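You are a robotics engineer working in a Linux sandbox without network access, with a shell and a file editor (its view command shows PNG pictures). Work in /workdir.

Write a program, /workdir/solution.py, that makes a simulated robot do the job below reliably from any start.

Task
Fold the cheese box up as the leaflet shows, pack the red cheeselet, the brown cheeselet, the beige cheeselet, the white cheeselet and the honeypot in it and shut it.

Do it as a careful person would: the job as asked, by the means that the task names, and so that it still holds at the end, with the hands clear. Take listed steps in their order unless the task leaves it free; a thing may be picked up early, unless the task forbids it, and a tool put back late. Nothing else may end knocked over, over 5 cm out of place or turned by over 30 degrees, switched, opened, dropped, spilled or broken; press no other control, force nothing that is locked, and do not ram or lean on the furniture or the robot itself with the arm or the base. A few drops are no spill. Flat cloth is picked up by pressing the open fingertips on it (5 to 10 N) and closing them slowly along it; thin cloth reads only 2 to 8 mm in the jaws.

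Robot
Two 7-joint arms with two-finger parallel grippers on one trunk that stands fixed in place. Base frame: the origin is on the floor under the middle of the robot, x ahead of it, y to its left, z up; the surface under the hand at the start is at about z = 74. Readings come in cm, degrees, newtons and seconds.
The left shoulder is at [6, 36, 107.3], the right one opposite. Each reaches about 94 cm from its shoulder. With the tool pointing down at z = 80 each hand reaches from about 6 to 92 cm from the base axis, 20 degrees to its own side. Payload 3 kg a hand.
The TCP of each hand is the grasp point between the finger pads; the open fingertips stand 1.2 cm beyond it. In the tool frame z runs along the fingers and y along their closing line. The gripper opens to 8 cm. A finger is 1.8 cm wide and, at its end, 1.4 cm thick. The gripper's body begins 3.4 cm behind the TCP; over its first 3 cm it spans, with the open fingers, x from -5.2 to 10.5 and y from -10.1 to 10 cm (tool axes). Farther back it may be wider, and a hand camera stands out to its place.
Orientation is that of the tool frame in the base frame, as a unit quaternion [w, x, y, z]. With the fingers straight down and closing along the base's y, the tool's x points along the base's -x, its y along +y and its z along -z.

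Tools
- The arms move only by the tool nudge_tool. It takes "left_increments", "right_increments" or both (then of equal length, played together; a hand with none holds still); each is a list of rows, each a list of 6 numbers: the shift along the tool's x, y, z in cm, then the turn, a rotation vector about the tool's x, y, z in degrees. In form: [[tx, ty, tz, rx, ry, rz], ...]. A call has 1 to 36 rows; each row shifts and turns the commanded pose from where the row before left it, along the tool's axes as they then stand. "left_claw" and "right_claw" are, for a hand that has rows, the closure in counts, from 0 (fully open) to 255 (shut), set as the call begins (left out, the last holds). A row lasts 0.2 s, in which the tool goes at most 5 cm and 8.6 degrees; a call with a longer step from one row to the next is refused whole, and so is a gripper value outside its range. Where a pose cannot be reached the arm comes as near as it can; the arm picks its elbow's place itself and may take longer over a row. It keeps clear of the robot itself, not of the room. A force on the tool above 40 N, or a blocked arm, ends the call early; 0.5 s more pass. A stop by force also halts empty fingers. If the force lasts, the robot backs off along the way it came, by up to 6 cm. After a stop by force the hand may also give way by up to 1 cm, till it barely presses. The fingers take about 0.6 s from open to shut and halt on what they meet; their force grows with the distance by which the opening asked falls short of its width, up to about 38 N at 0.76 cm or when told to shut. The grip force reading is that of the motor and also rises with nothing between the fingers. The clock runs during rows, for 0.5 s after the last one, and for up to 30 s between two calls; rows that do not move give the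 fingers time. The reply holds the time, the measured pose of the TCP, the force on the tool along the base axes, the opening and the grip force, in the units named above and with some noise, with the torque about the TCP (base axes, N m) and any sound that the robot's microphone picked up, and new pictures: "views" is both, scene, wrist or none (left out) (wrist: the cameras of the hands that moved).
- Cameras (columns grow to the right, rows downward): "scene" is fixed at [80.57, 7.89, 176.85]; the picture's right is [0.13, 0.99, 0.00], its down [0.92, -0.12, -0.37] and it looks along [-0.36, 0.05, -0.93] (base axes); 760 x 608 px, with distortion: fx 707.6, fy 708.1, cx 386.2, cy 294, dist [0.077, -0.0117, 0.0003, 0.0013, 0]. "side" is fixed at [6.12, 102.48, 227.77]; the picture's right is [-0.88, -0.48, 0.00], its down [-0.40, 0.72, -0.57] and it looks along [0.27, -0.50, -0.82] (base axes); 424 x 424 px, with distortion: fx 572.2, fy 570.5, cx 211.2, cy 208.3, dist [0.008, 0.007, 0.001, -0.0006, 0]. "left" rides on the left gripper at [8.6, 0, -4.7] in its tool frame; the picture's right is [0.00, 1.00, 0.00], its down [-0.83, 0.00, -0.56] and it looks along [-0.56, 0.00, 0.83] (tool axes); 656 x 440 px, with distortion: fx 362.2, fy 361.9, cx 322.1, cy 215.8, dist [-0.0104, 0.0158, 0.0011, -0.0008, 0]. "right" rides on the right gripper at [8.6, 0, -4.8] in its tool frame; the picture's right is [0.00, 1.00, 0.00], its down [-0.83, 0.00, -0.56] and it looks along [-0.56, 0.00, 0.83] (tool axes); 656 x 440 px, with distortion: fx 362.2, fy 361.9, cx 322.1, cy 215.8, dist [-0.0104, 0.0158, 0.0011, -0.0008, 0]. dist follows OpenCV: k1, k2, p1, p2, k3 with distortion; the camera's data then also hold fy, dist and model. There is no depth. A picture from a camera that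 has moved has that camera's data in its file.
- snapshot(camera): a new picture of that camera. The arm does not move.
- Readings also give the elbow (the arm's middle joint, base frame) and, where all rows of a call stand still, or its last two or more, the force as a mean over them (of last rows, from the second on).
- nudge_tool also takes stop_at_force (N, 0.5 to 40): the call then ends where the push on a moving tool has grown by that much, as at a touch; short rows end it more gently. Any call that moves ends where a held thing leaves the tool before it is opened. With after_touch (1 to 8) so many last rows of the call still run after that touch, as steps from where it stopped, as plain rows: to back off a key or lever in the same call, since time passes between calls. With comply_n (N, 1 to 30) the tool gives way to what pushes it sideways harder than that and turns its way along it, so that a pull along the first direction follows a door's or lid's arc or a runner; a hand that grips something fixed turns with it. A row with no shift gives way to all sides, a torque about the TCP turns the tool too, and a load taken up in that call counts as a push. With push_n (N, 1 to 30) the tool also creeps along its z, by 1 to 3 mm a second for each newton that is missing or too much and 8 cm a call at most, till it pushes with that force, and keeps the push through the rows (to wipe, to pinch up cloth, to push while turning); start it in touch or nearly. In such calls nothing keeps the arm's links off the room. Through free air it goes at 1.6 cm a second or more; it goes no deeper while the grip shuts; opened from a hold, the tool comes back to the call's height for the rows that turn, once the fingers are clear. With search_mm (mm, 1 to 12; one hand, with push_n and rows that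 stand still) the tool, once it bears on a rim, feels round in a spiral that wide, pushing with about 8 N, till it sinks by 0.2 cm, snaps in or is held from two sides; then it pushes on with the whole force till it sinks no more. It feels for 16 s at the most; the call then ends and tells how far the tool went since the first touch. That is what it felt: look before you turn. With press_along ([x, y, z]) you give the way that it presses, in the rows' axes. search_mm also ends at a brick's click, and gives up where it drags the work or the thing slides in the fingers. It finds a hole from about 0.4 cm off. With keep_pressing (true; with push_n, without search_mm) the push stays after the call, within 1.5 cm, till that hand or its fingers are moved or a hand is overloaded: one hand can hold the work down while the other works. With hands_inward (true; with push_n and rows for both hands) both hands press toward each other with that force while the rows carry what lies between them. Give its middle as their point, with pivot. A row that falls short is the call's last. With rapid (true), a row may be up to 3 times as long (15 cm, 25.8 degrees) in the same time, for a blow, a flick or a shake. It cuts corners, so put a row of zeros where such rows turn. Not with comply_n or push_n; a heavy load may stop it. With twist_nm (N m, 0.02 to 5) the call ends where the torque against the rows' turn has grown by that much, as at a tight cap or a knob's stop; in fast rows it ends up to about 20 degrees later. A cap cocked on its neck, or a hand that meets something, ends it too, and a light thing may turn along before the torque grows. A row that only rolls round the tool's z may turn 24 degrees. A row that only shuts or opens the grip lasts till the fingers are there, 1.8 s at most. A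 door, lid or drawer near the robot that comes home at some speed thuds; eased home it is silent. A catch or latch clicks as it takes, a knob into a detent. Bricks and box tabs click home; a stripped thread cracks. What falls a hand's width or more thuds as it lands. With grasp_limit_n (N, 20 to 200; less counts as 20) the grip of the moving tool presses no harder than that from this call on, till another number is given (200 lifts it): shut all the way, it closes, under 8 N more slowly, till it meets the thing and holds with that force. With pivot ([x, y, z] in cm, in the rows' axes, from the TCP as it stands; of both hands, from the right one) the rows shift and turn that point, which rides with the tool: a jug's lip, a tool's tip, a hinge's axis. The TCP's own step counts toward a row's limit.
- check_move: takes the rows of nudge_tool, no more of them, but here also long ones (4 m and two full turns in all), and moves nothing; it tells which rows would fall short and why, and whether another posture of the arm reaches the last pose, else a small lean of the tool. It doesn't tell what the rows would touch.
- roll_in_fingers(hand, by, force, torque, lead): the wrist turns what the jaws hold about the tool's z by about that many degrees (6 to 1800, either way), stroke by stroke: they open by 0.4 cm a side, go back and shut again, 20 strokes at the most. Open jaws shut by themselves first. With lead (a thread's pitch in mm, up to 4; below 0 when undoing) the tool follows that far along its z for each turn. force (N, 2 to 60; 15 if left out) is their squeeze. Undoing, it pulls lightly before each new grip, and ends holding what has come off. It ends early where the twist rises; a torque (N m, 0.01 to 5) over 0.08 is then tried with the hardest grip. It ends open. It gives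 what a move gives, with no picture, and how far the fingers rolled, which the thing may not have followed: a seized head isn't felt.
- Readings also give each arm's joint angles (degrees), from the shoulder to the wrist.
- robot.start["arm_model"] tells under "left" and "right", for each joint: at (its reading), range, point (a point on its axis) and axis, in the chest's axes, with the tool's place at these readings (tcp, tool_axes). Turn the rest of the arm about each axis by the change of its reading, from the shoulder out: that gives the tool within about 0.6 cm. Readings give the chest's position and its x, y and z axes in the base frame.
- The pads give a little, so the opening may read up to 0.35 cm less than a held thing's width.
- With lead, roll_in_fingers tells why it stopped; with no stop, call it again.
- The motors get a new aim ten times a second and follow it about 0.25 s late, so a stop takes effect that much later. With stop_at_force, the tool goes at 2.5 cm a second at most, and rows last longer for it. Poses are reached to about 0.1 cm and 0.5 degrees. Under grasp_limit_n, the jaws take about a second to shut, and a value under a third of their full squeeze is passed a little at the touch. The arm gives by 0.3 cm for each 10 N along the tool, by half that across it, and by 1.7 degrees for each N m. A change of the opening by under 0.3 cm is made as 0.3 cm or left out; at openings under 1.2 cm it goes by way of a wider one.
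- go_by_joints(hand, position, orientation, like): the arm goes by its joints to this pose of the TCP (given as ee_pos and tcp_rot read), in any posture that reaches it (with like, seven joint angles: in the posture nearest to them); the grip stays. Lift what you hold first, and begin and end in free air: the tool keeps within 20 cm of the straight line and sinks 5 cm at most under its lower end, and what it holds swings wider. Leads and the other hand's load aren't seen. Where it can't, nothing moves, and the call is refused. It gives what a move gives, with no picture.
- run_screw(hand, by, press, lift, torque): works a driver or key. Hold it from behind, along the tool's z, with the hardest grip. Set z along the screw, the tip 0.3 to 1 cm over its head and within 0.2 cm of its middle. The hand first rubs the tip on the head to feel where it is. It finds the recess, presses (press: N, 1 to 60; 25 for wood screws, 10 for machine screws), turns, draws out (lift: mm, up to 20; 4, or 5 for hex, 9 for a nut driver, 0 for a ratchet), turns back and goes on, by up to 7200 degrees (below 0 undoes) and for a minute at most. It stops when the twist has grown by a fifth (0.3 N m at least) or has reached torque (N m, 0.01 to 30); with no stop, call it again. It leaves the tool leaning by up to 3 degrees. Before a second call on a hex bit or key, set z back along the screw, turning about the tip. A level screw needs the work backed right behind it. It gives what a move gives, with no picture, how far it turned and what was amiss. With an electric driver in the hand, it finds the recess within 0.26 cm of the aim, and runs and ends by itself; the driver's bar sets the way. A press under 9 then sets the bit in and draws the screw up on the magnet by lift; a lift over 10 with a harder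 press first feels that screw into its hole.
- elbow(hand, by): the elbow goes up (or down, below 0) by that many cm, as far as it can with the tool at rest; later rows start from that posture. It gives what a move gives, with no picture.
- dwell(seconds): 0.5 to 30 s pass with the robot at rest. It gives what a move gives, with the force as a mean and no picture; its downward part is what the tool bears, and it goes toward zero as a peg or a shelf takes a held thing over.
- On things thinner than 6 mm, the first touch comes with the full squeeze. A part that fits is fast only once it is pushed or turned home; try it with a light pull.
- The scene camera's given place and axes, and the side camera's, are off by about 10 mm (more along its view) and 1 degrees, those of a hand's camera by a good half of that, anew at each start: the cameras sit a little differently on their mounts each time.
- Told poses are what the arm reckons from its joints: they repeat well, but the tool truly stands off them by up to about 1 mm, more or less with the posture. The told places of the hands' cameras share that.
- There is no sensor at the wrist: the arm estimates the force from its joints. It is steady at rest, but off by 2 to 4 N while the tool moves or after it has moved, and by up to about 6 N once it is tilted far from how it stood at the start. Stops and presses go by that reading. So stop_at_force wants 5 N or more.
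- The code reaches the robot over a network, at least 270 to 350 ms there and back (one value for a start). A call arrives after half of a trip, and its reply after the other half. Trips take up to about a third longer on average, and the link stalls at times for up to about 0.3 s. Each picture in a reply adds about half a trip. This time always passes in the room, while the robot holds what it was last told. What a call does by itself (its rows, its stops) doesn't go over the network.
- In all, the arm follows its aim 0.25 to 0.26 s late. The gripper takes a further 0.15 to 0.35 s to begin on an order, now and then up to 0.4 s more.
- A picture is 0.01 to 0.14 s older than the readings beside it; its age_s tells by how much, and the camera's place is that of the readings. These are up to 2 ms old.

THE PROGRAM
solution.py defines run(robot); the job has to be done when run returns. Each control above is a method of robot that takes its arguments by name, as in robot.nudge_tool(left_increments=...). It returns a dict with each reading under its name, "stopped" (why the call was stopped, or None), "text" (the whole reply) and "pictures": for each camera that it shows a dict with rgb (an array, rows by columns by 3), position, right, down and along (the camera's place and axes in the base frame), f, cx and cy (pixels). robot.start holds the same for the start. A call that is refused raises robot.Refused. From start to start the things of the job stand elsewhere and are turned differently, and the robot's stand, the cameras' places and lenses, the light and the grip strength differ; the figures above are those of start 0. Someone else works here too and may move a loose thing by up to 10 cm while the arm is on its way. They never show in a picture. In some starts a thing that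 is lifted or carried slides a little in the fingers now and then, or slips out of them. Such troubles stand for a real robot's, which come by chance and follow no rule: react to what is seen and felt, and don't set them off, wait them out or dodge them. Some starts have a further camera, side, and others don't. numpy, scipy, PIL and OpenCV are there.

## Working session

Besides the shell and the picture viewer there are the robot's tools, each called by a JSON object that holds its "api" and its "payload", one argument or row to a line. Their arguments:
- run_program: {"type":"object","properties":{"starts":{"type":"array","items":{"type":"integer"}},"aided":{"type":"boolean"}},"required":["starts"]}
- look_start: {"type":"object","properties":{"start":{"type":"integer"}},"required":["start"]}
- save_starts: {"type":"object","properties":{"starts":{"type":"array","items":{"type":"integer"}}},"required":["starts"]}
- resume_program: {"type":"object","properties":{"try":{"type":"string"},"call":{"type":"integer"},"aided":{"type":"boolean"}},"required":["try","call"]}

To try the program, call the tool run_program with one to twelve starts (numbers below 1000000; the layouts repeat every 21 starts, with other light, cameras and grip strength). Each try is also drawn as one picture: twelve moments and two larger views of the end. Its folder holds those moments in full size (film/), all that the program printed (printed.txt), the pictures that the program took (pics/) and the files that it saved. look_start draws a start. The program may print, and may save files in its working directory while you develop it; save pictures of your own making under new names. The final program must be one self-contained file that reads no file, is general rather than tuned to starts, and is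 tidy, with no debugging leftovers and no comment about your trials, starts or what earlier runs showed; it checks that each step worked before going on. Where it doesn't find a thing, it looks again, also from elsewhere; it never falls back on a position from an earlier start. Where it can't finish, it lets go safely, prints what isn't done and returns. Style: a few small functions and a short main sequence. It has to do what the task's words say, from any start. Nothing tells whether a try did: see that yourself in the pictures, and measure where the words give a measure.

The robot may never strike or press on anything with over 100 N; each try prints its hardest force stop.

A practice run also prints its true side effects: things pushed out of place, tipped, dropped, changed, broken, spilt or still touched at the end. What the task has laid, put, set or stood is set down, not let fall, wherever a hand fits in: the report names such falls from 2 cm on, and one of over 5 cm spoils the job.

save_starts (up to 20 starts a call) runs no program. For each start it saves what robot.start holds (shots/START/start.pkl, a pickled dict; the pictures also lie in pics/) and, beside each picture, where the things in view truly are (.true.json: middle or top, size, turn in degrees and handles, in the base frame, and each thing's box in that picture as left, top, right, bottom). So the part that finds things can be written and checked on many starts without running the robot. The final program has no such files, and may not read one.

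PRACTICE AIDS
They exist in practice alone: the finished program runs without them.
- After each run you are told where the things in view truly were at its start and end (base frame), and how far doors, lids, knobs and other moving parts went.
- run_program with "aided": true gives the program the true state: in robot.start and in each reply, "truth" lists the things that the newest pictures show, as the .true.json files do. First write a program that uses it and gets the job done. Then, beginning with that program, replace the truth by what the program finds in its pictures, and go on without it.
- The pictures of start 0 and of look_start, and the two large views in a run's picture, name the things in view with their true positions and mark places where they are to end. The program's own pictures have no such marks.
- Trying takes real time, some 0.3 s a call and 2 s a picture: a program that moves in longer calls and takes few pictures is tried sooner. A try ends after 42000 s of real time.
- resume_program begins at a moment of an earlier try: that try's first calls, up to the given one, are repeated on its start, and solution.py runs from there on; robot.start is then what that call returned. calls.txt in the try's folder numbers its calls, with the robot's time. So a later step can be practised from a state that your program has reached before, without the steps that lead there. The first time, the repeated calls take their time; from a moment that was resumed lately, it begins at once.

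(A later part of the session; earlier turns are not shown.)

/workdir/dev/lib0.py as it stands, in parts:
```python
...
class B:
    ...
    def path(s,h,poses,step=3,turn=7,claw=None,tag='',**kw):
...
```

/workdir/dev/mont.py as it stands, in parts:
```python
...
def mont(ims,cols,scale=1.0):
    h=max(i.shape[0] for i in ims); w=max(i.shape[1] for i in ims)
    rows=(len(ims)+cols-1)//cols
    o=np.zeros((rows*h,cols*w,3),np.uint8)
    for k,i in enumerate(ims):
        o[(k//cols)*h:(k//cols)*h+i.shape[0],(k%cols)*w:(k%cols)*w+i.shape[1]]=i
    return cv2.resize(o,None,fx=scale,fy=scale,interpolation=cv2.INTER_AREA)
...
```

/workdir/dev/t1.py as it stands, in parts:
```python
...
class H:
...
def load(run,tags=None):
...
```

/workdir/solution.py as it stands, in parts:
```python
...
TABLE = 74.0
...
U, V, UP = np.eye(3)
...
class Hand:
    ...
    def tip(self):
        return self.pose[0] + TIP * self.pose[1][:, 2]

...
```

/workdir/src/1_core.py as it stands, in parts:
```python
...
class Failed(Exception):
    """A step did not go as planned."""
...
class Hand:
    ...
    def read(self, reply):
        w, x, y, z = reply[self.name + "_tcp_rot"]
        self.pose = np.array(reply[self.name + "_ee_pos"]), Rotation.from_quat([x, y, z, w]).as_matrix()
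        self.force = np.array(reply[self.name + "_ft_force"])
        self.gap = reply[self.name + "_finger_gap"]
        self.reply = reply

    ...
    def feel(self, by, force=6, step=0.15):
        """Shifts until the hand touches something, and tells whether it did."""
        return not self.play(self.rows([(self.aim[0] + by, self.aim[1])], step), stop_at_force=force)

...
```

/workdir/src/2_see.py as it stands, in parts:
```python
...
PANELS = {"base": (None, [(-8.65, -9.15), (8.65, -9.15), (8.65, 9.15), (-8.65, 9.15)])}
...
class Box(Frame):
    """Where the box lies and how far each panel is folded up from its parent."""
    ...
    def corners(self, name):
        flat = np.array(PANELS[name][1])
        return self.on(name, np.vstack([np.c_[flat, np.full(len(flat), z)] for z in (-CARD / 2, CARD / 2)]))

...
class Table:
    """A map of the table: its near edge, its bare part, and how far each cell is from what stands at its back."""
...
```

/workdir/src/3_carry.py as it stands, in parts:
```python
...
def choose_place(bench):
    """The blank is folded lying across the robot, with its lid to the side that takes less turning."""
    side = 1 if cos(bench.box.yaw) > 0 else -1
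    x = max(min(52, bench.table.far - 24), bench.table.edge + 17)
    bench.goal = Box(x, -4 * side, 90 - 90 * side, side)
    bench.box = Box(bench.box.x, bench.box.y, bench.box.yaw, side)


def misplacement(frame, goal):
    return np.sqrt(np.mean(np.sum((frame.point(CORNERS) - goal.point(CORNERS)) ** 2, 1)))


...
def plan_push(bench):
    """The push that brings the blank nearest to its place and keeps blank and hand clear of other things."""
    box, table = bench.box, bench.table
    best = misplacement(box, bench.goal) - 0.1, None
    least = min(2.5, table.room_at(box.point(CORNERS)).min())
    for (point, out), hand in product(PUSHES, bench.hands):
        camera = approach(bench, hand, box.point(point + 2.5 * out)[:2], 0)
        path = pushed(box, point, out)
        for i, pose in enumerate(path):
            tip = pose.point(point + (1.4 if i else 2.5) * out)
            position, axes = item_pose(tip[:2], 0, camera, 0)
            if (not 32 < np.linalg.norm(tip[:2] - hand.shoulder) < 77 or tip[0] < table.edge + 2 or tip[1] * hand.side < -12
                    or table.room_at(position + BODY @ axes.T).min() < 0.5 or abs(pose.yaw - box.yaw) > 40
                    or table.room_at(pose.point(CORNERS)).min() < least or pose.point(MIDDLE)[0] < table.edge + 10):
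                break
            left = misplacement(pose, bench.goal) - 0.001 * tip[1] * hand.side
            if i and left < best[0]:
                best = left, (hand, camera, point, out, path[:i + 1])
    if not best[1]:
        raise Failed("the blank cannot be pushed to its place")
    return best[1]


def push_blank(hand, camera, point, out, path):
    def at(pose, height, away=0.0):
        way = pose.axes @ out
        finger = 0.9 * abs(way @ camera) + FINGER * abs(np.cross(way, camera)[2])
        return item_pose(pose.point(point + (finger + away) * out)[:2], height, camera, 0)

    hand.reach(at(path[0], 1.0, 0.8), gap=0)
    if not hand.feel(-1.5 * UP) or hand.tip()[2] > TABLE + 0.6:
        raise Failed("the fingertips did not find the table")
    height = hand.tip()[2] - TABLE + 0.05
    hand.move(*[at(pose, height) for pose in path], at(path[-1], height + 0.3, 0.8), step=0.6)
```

```bash
cd /workdir && cat dev/t5.py dev/t1.py dev/data.py dev/x_drag.py dev/mm dev/dbg.py
```

```text
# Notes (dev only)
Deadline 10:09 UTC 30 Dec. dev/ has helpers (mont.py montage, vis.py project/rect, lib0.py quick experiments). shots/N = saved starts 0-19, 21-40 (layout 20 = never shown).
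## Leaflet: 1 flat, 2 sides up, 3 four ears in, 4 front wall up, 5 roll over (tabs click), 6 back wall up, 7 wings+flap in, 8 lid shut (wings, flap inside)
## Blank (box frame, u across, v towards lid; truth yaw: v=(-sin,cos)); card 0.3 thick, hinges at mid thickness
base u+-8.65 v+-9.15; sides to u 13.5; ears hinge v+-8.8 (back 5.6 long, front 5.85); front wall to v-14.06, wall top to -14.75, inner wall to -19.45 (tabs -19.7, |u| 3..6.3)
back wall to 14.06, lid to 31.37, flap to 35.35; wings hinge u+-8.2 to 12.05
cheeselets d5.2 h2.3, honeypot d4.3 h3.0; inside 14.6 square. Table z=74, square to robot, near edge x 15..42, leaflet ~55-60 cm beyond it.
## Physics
TCP z at touch: table +1.25, card +1.49. Crease: rest ~ 0.6*(max-13deg); 0.43 Ncm/deg for 17 cm crease.
exec(open('dev/t1.py').read().split("if __name__")[0])
import types,os
if not os.path.exists('dev/maps.pkl'):
    M={}
    for run in sorted(glob.glob('runs/06[67]_*')):
        hs,vs,T=load(run); b=find_blank(vs); b,g=fit(b,vs,calibrate=True,reaches=(14,7,3.5,2.5)); it,best=find_items(vs)
        print(run[5:],' '.join('%s %.2f %s'%(n[:3],best[n][0],(it[n]-T[n]['centre'][:2]).round(1)) if n in it else n+' MISSING' for n in ITEMS))
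        M[run]=(Table(vs,b,it).__dict__,(b.x,b.y,b.yaw),it)
    pickle.dump(M,open('dev/maps.pkl','wb'))
for run,(td,b,it) in pickle.load(open('dev/maps.pkl','rb')).items():
    tb=Table.__new__(Table); tb.__dict__=td
    B=types.SimpleNamespace(table=tb,box=Box(*b),items=it,hands=[H('left'),H('right')]); choose_place(B)
    out=[];t=time.time()
    for k in range(14):
        m=misplacement(B.box,B.goal)
        if m<1.3: break
        try: h,c,p,o,path=plan_push(B)
        except Failed: out.append('STUCK'); break
        out.append('%.0f%s(%.0f,%.0f)'%(m,h.name[0],*p[:2])); B.box=Box(path[-1].x,path[-1].y,path[-1].yaw,B.box.hand)
    print(run[9:],*out,'%.1f'%m,'%.1fs'%((time.time()-t)/k))
import sys,time; sys.path.insert(0,'dev')
from data import *
exec(open('src/1_core.py').read()+open('src/2_see.py').read()+open('src/3_carry.py').read())
np.set_printoptions(precision=2,suppress=True,linewidth=200)
class H:
    def __init__(s,n): s.name=n; s.mount=np.zeros(6); s.side=1 if n=='left' else -1; s.shoulder=SHOULDER*[1,s.side]
def load(run,tags=None):
    S=shots(run); hs={n:H(n) for n in ('left','right')}; vs=[]; T={}
    for s in S:
        if tags and s['tag'] not in tags: continue
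        h=hs[s['camera']]
        tool=s.get('tool') or (ROOM.tool([40,30*h.side,46],-U) if s['tag']=='A' else ROOM.tool([52,33*h.side,30],h.side*V))
        vs.append(View(h,pic(s),tool,s.get('gap',8)))
        for t in s['truth']: T[t['name']]=t
    return hs,vs,T
def draw(v,box,reach=2.5):
    im=v.picture['rgb'][:,:,::-1].copy(); im[np.isnan(v.warmth)]//=2
    f,p,a,free=v.outline(box,reach); q,_=v.rims(box.rims())
    for k in np.where(free)[0]: cv2.circle(im,tuple(np.int32(q[k]*16)),10,(0,255,0) if f[k] else (0,0,255),-1,cv2.LINE_AA,4)
    return im
if __name__=='__main__':
    ims=[]
    for run in sorted(glob.glob('runs/06[67]_*')):
        hs,vs,T=load(run); t=time.time()
        b=find_blank(vs); t1=time.time()
        b2,g=fit(b,vs,calibrate=True,reaches=(14,7,3.5,2.5))
        tb=T['cheese box']
        print(run[5:],np.array([b.x,b.y,b.yaw]),'err',np.array([b2.x-tb['centre'][0],b2.y-tb['centre'][1],(b2.yaw-tb['yaw']+180)%360-180]),'%.2f'%g,hs['left'].mount,hs['right'].mount,'%.1f %.1f'%(t1-t,time.time()-t1))
        if run[-2:] in('t1','19'): ims+=[draw(v,b2) for v in vs]
    cv2.imwrite('dev/v.png',mont(ims,4,0.75))
import sys,glob,pickle,json,cv2,numpy as np
sys.path.insert(0,'/workdir/dev')
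from vis import loadpic
from mont import mont
def shots(run):
    S=pickle.load(open(run+'/shots.pkl','rb'))
    fs=[f for f in sorted(glob.glob(run+'/pics/*.png'),key=lambda f:int(f.split('/')[-1].split('_')[0])) if not f.split('/')[-1].startswith('000')]
    fs=fs[len(fs)-len(S):] if len(fs)>len(S) else fs
    for s,f in zip(S,fs):
        assert s['camera'] in f,(s['camera'],f)
        s['file']=f
    return S[:len(fs)]
def pic(s): return loadpic(s['file'])
def run(robot):
    robot = Counted(robot); robot.tag = 'survey'
    bench = Bench(robot)
    bench.survey(); errors(bench); choose_place(bench)
    log('RES goal', bench.goal.x, bench.goal.yaw, 'edge', bench.table.edge, 'far', bench.table.far)
    robot.tag = 'item'
    for name in ITEMS:
        p = bench.items[name]
        if in_the_way(bench, p[None])[0] or np.linalg.norm(p - nearest_hand(bench, p).shoulder) > 76:
            log('RES aside', name, p)
            try: set_aside(bench, name); log('RES to', bench.items[name])
            except Failed as e: log('RES FAILED', e)
            bench.go_home()
    robot.tag = 'drag'
    side = bench.box.hand
    for o in (dict(), dict(spot=np.array([0, 11.6, 0])), dict(force=4), dict(spot=np.array([0, 11.6, 0]), force=4), dict(force=14)):
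        b0 = bench.box; want = drag(bench, **o); bench.go_home(); bench.look(); errors(bench)
        b = bench.box = Box(bench.box.x, bench.box.y, bench.box.yaw, side)
        log('RES drag', o, 'want', (want.point(MIDDLE)-b0.point(MIDDLE))[:2], '%.1f' % (want.yaw-b0.yaw), 'got', (b.point(MIDDLE)-b0.point(MIDDLE))[:2], '%.1f' % ((b.yaw-b0.yaw+180) % 360-180))
#!/usr/bin/env python3
# dev/mm cols scale file-globs...
import sys,glob,cv2
sys.path.insert(0,'/workdir/dev')
from mont import mont
fs=[f for g in sys.argv[3:] for f in sorted(glob.glob(g))]
ims=[cv2.imread(f) for f in fs]
for i,n in zip(ims,fs): cv2.putText(i,n.replace('runs/','').replace('pics/',''),(5,20),0,0.6,(0,255,255),2)
cv2.imwrite('/workdir/dev/v.png',mont(ims,int(sys.argv[1]),float(sys.argv[2])))
np.set_printoptions(precision=2,suppress=True,linewidth=200)
LOG=open('log.txt','w',buffering=1)
def log(*a): print(*a,file=LOG)
FR=[None]
NCALL=[0]
def odd(r): return [l for l in r['text'].split('\n') if not l.startswith(('time','left_','right_','chest','stops so far','left joints','right joints','stopped','STOP','taken','truth','picture')) and l.strip() and 'pics/' not in l and not (r['stopped'] and r['stopped'][:30] in l)] or ''
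_play=Hand.play
def play(self,rows,gap=None,**o):
    aim=self.aim
    ok=_play(self,rows,gap,**o)
    fr=FR[0]
    loc=(lambda p:fr.local(p)) if fr else (lambda p:p)
    ax=fr.axes if fr else np.eye(3)
    log('t%.1f'%self.reply['time'],self.name[0].upper(),len(rows),'tip',loc(self.tip()),'err',(self.pose[0]-aim[0])@ax,'r%.1f'%np.degrees(Rotation.from_matrix(self.pose[1].T@aim[1]).magnitude()),'F',self.force@ax,'g%.2f'%self.gap,'E',np.array(self.reply[self.name+'_elbow']).round().astype(int),'oF',np.array(self.reply[('left' if self.name=='right' else 'right')+'_ft_force'])@ax,('STOP '+self.reply['stopped'][11:75] if self.reply['stopped'] else ''),odd(self.reply))
    if "limit" in (self.reply["stopped"] or ""): raise Failed(self.reply["stopped"])
    return ok
Hand.play=play
SHORT=lambda n:'LID' if n[11:]=='lid' else 'FLAP' if 'flap' in n else ''.join(w[0] for w in n[11:].split()).upper()
def truth(robot,cams=('scene',),tag=''):
    T={}
    for c in cams:
        r=robot.snapshot(camera=c)
        if odd(r): log('RES snap',str(odd(r))[:200])
        for t in r.get('truth',[]): T[t['name']]=t
    b=T.get('cheese box',{})
    log('   TRUTH',tag,b.get('centre'),b.get('yaw'),b.get('tilt'),' '.join('%s=%.1f'%(SHORT(n),t['now']) for n,t in sorted(T.items()) if 'now' in t))
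    return T

def _pts(p,r):
    B=[(-3,3,-10.1,10.1,-10.5,-3.4),(-5.2,10.5,-2.6,2.6,-9,-3.4),(-5.5,5.5,-5.5,5.5,-25,-10.5)]
    return B,p,r
def clearance(a,b):
    best=99
    for (B1,p1,r1),(B2,p2,r2) in ((_pts(*a),_pts(*b)),(_pts(*b),_pts(*a))):
        P=np.array([[x,y,z] for c in B1 for x in np.linspace(c[0],c[1],5) for y in np.linspace(c[2],c[3],7) for z in np.linspace(c[4],c[5],4)])
        Q=(P@r1.T+p1-p2)@r2
        for c in B2:
            lo,hi=np.array(c[0::2]),np.array(c[1::2])
            best=min(best,np.linalg.norm(np.maximum(0,np.maximum(lo-Q,Q-hi)),axis=1).min())
    return best
_rows=Hand.rows
def rows(self,poses,step):
    o='left' if self.name=='right' else 'right'
    rp=LAST[0] or self.reply
    w,x,y,z=rp[o+'_tcp_rot']; other=np.array(rp[o+'_ee_pos']),Rotation.from_quat([x,y,z,w]).as_matrix()
    prev=self.aim; m=99
    for q in poses:
        if min(np.linalg.norm(q[0]-other[0]),np.linalg.norm(prev[0]-other[0]))<45:
            n=int(np.linalg.norm(q[0]-prev[0])/2.5)+1
            m=min([m]+[clearance((prev[0]+(q[0]-prev[0])*(i+1)/n,q[1]),other) for i in range(n)])
        prev=q
    if m<1.5: log('RES CLEARANCE %.1f'%m,self.name,FR[0].local(poses[-1][0]))
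    if m<0.05: raise Failed('hands would touch')
    return _rows(self,poses,step)
Hand.rows=rows
LAST=[None]
_read=Hand.read
def read(self,reply):
    LAST[0]=reply; _read(self,reply)
Hand.read=read
class Counted:
    def __init__(self,r,n): self.r,self.n,self.start,self.Refused=r,n,r.start,r.Refused
    def __getattr__(self,k):
        f=getattr(self.r,k)
        def g(*a,**o):
            self.n+=1; return f(*a,**o)
        return g
```

```bash
cd /workdir && python3 dev/t5.py; cat dev/t6.py; ls shots/0 shots/0/pics; python3 - <<'E'
import json,glob
for s in range(20):
    T={}
    for f in glob.glob(f'shots/{s}/pics/*.true.json'):
        d=json.load(open(f))
        for t in (d if isinstance(d,list) else d.get('things',d)): T[t['name']]=t
    b=T['cheese box']
    print(s,b['centre'][:2],b['yaw'],[ (n[:3],[round(x) for x in t['centre'][:2]]) for n,t in T.items() if not n.startswith('cheese box')])
E
```

```text
start1 21r(12,28) 19r(13,11) 15l(-5,-20) 10l(8,-18) 5r(4,35) 4l(-5,-20) 4l(-8,-18) 4r(4,35) 4l(-5,-20) 3r(4,35) 3r(-7,34) 2l(-8,-18) 1.0 0.4s
start8 17l(14,-5) 12r(7,34) 6l(0,-20) 1.3 0.3s
start0 20l(14,-5) 15r(-14,7) 15l(4,35) 3l(-13,11) 2r(8,-18) 1.0 0.5s
start12 36l(-12,21) 27l(-5,-20) 16l(-13,11) 12l(8,-18) 5r(-12,21) 3l(-0,-20) 0.4 0.6s
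start16 19r(13,11) 10r(5,-20) 5l(7,34) 4r(-8,-18) 2l(4,35) 1.3 0.4s
start17 14l(8,-18) 9r(12,21) 4l(0,-20) 0.4 0.2s
start19 31l(14,-5) 21l(8,-18) STUCK 20.4 0.2s
start2 26r(13,-11) 16l(8,-18) 11l(-5,-20) 9l(-8,-18) 9l(-5,-20) 9r(4,35) 9l(-5,-20) 8r(4,35) 8l(-5,-20) 8l(-8,-18) 8r(4,35) 8l(-5,-20) 7r(4,35) 7l(-5,-20) 7.1 0.2s
exec(open('dev/t1.py').read().split("if __name__")[0])
# item scores: true vs best false, per single view
import collections
R=collections.defaultdict(list)
for run in sys.argv[1:]:
    hs={n:H(n) for n in ('left','right')}; S=shots(run)
    for s in S:
        if 'tool' not in s or s['n']<14: continue
        h=hs[s['camera']]; h.mount=s['mount']; v=View(h,pic(s),s['tool'],s['gap']); T={t['name']:t for t in s['truth']}
        near=s['tool'][0][2]<95; c=s['tool'][0][:2]
        it,best=find_items([v],c-16,c+16,0.12) if near else find_items([v])
        for n,(sc,p) in best.items():
            e=p-T[n]['centre'][:2] if n in T else np.array([99,99])
            R[n,near,np.linalg.norm(e)<1.5].append((round(float(sc),2),*np.round(e@s['tool'][1][:2,:2],2).tolist()))
for k in sorted(R): print(k,len(R[k]),sorted(R[k])[:4] if k[2] else sorted(R[k])[-4:])
shots/0:
pics
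start.pkl

shots/0/pics:
000_left.json
000_left.png
000_left.true.json
000_right.json
000_right.png
000_right.true.json
000_scene.json
000_scene.png
000_scene.true.json
000_side.json
000_side.png
000_side.true.json
0 [51.2, 13.1] 37.0 [('red', [66, 31]), ('bro', [48, 52]), ('bei', [68, 40]), ('whi', [50, -20]), ('hon', [64, -20])]
1 [73.4, 0.7] 169.0 [('red', [57, 19]), ('bro', [94, 27]), ('bei', [68, 37]), ('whi', [48, -11]), ('hon', [50, -38])]
2 [61.6, -8.0] 98.0 [('red', [62, 26]), ('bro', [73, 36]), ('bei', [64, 43]), ('whi', [62, -37]), ('hon', [81, -35])]
3 [58.7, 12.5] 175.0 [('red', [39, 18]), ('bro', [66, 59]), ('bei', [58, 38]), ('whi', [39, -28]), ('hon', [42, 3]), ('box', [92, 4])]
4 [63.4, 10.8] 178.0 [('red', [77, 33]), ('bro', [73, 47]), ('bei', [51, 33]), ('whi', [77, -29]), ('hon', [55, -26])]
5 [63.0, -3.7] -179.0 [('red', [57, 29]), ('bro', [34, 12]), ('bei', [66, 27]), ('whi', [49, -39]), ('hon', [36, -44])]
6 [56.6, 7.7] 117.0 [('red', [57, 54]), ('bro', [41, 32]), ('bei', [70, 48]), ('whi', [48, -32]), ('hon', [61, -26]), ('gre', [92, -36])]
7 [61.2, 8.2] -165.0 [('red', [42, 0]), ('bro', [90, 23]), ('bei', [52, 33]), ('whi', [70, -34]), ('hon', [60, -35])]
8 [65.2, 14.3] -174.0 [('red', [86, 23]), ('bro', [72, 46]), ('bei', [89, 33]), ('whi', [49, -16]), ('hon', [71, -34])]
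9 [69.8, 7.5] 177.0 [('red', [64, 46]), ('bro', [42, 34]), ('bei', [40, 22]), ('whi', [44, -35]), ('hon', [60, -29])]
10 [57.8, 5.3] 133.0 [('red', [69, 46]), ('bro', [56, 42]), ('bei', [70, 31]), ('whi', [70, -38]), ('hon', [62, -25])]
11 [63.8, 6.3] -172.0 [('red', [61, 38]), ('bro', [70, 33]), ('bei', [89, 21]), ('whi', [52, -31]), ('hon', [70, -44])]
12 [64.5, 24.9] 96.0 [('red', [52, 48]), ('bro', [69, 60]), ('bei', [68, 46]), ('whi', [75, -18]), ('hon', [37, -10])]
13 [48.6, -4.4] -64.0 [('red', [70, 43]), ('bro', [46, 25]), ('bei', [70, 28]), ('whi', [69, -43]), ('hon', [54, -29])]
14 [63.0, 19.9] 120.0 [('red', [56, 40]), ('bro', [82, 38]), ('bei', [48, 52]), ('whi', [83, -38]), ('hon', [68, -23])]
15 [51.5, 5.8] 3.0 [('red', [45, 48]), ('bro', [64, 48]), ('bei', [75, 32]), ('whi', [61, -24]), ('hon', [79, -23])]
16 [57.7, -15.8] -34.0 [('red', [54, 26]), ('bro', [66, 24]), ('bei', [94, 25]), ('whi', [77, -36]), ('hon', [71, -47])]
17 [66.1, 8.7] 164.0 [('red', [69, 39]), ('bro', [39, 17]), ('bei', [52, 45]), ('whi', [56, -32]), ('hon', [90, -31])]
18 [50.7, 10.7] 126.0 [('red', [82, 26]), ('bro', [63, 37]), ('bei', [71, 28]), ('whi', [58, -26]), ('hon', [69, -23]), ('box', [91, -8])]
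19 [63.4, 24.0] 53.0 [('red', [93, 30]), ('bro', [89, 49]), ('bei', [76, 51]), ('whi', [82, -20]), ('hon', [55, -3])]
```

```bash
cd /workdir && cat > dev/t7.py <<'E'
exec(open('dev/t1.py').read().split("if __name__")[0])
import types,os
ims=[]
for run,(td,b,it) in pickle.load(open('dev/maps.pkl','rb')).items():
    tb=Table.__new__(Table); tb.__dict__=td
    B=types.SimpleNamespace(table=tb,box=Box(*b),items=it,hands=[H('left'),H('right')]); choose_place(B)
    im=cv2.resize(np.uint8(np.clip(tb.room,0,10)*15+(tb.margin>0)*60),None,fx=4,fy=4,interpolation=0); im=cv2.cvtColor(im,cv2.COLOR_GRAY2BGR)
    px=lambda p:np.int32((np.array(p)[...,1::-1]-[-90,12])*4)
    def dr(b,c):
        for n in PANELS: cv2.polylines(im,[px(b.corners(n)[:len(PANELS[n][1])])],True,c,1)
    dr(B.box,(0,0,255)); dr(B.goal,(0,255,0))
    for k in range(14):
        m=misplacement(B.box,B.goal)
        if m<1.3: break
        try: h,c,p,o,path=plan_push(B)
        except Failed: break
        B.box=Box(path[-1].x,path[-1].y,path[-1].yaw,B.box.hand)
    dr(B.box,(255,0,0))
    for s in (1,-1): cv2.circle(im,tuple(px([6,36*s])),77*4,(0,255,255),1)
    for p in it.values(): cv2.circle(im,tuple(px(p)),10,(255,0,255),1)
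    cv2.putText(im,run[9:]+' edge %.0f far %.0f'%(tb.edge,tb.far),(5,20),0,0.6,(0,255,255),2)
    ims.append(im)
cv2.imwrite('dev/v.png',mont(ims,2,0.9))
E
python3 dev/t7.py
```

```text
(no output)
```

View /workdir/dev/v.png

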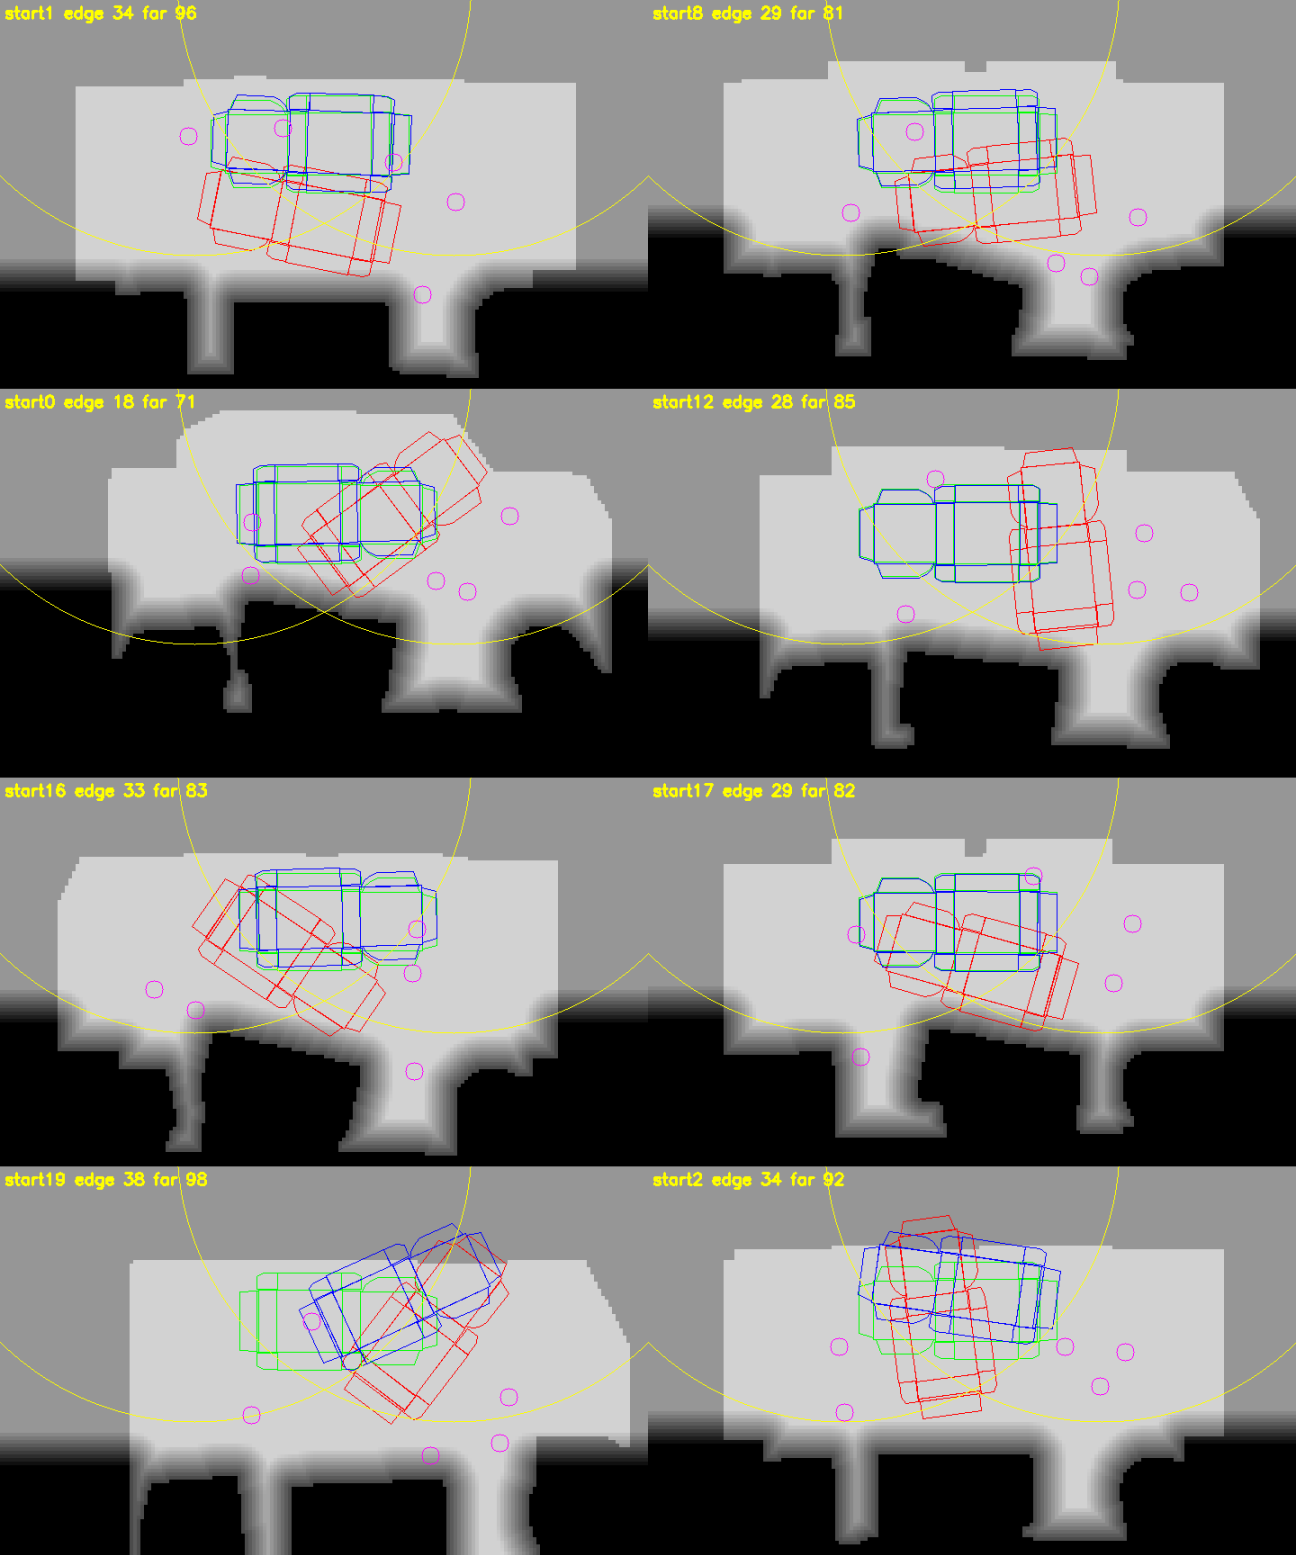

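```bash
cd /workdir && python3 - <<'E'
p='src/3_carry.py'; s=open(p).read()
s=s.replace(" < 77 or tip[0] < table.edge + 2 or tip[1]"," < 77 or tip[1]")
s=s.replace('''    if not hand.feel(-1.5 * UP) or hand.tip()[2] > TABLE + 0.6:
        raise Failed("the fingertips did not find the table")
    height = hand.tip()[2] - TABLE + 0.05
''','''    over_table = hand.feel(-1.5 * UP)
    height = hand.tip()[2] - TABLE + 0.06 if over_table else 0.14
    if height > 0.6:
        raise Failed("the fingertips landed on something")
''')
open(p,'w').write(s)
E
python3 dev/t5.py; python3 dev/t7.py; tail -20 src/3_carry.py; cat dev/mk dev/rs dev/lg dev/cl dev/e2 dev/ev dev/tr dev/m dev/c2
```

```text
start1 21r(12,28) 19r(13,11) 15l(-5,-20) 10l(8,-18) 5r(-13,11) 4r(4,35) 1.2 0.4s
start8 17l(14,-5) 12r(7,34) 6l(0,-20) 1.3 0.5s
start0 20l(14,-5) 15r(-14,7) 15l(4,35) 3l(-13,11) 2r(8,-18) 1.0 0.6s
start12 36l(-12,21) 27l(-5,-20) 16r(-12,28) 6l(-5,-20) 4r(14,4) 0.7 0.3s
start16 19r(13,11) 10r(5,-20) 5r(-8,-18) 2l(12,21) 1.3 0.4s
start17 14l(8,-18) 9r(12,21) 4l(0,-20) 0.4 0.6s
start19 31l(14,-5) 21l(4,35) 4l(-7,34) 2l(4,35) 0.7 0.4s
start2 26r(13,-11) 16r(-12,28) 9l(8,-18) 3r(12,21) 2r(0,35) 0.2 0.3s
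            left = misplacement(pose, bench.goal) - 0.001 * tip[1] * hand.side
            if i and left < best[0]:
                best = left, (hand, camera, point, out, path[:i + 1])
    if not best[1]:
        raise Failed("the blank cannot be pushed to its place")
    return best[1]


def push_blank(hand, camera, point, out, path):
    def at(pose, height, away=0.0):
        way = pose.axes @ out
        finger = 0.9 * abs(way @ camera) + FINGER * abs(np.cross(way, camera)[2])
        return item_pose(pose.point(point + (finger + away) * out)[:2], height, camera, 0)

    hand.reach(at(path[0], 1.0, 0.8), gap=0)
    over_table = hand.feel(-1.5 * UP)
    height = hand.tip()[2] - TABLE + 0.06 if over_table else 0.14
    if height > 0.6:
        raise Failed("the fingertips landed on something")
    hand.move(*[at(pose, height) for pose in path], at(path[-1], height + 0.3, 0.8), step=0.6)
#!/bin/bash
cd /workdir; cat dev/core.py dev/dbg.py dev/fold.py dev/exp.py > solution.py; python3 -m py_compile solution.py
#!/bin/bash
/workdir/dev/lg | grep -E "TRUTH|RES|STOP.*limit|Error|Failed" | sed -E 's/ [A-Z]+=-?0\.[0-4]//g' | cut -c1-${1:-150}
#!/bin/bash
cat $(ls -d /workdir/runs/* | tail -1)/log.txt
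#!/bin/bash
/workdir/dev/lg | sed -E 's/ E \[[^]]*\]//; s/ [A-Z]+=-?[01]\.[0-9]//g; s/STOP row.*limit.*/LIMIT/; s/STOP row[^[]*/STOP /; s/ err \[[^]]*\] r[0-9.]*//; s/  +/ /g; s/\[ /[/g' | cut -c1-${1:-130}
#!/bin/bash
/workdir/dev/ev | sed -E 's/ (FW|IW|WT|LFE|RFE|LS|RS)=[0-9.]+//g' | cut -c1-200
#!/bin/bash
# events with the move before on the same line
/workdir/dev/cl 400 | grep -v CLEARANCE | python3 -c "
import sys,re
prev=''
for l in sys.stdin:
    l=l.strip()
    if l.startswith('TRUTH'):
        l=re.sub(r', 7\d\.\d\]',']',l); print(l[6:],'|',prev); prev=''
    elif l.startswith('RES') or re.search('LIMIT|reach|heard|short',l): print(l[:200])
    else:
        m=re.match(r't\S+ (.) \d+ tip (\[.*?\]) F (\[.*?\])',l)
        prev=(m.group(1)+' '+' '.join('%.1f'%float(x) for x in m.group(2)[1:-1].split())+' F '+' '.join('%.0f'%float(x) for x in m.group(3)[1:-1].split())) if m else l
"; /workdir/dev/lg | grep CLEARANCE | sort -k3 -n | head -2; tail -1 $(ls -d /workdir/runs/* | tail -1)/printed.txt
#!/bin/bash
# truth lines with the call before, compact
/workdir/dev/lg | grep -B1 -E "TRUTH|^off|RES" | grep -v '^--' | sed -E 's/ [A-Z]+=-?0\.[0-4]//g; s/ STOP.*/ STOP/; s/  +/ /g' | cut -c1-${1:-135}
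#!/usr/bin/env python3
import sys,glob,cv2
sys.path.insert(0,'/workdir/dev')
from mont import mont
run=sorted(glob.glob('/workdir/runs/%s*'%sys.argv[1]))[-1]
ims=[cv2.imread(glob.glob(f'{run}/pics/{n}*.png')[0]) for n in sys.argv[4:]]
for i,n in zip(ims,sys.argv[4:]): cv2.putText(i,n,(5,20),0,0.7,(0,255,255),2)
cv2.imwrite('/workdir/dev/v.png',mont(ims,int(sys.argv[2]),float(sys.argv[3])))
#!/bin/bash
/workdir/dev/cl 200 | sed -E 's/ (FW|IW|WT|LFE|RFE|LS|RS|LBE|RBE|LLW|RLW)=[0-9.]+//g; s/ g[0-9.]+//' | tr '\n' '~' | sed 's/~ TRUTH/ |/g' | tr '~' '\n' | cut -c1-190
```

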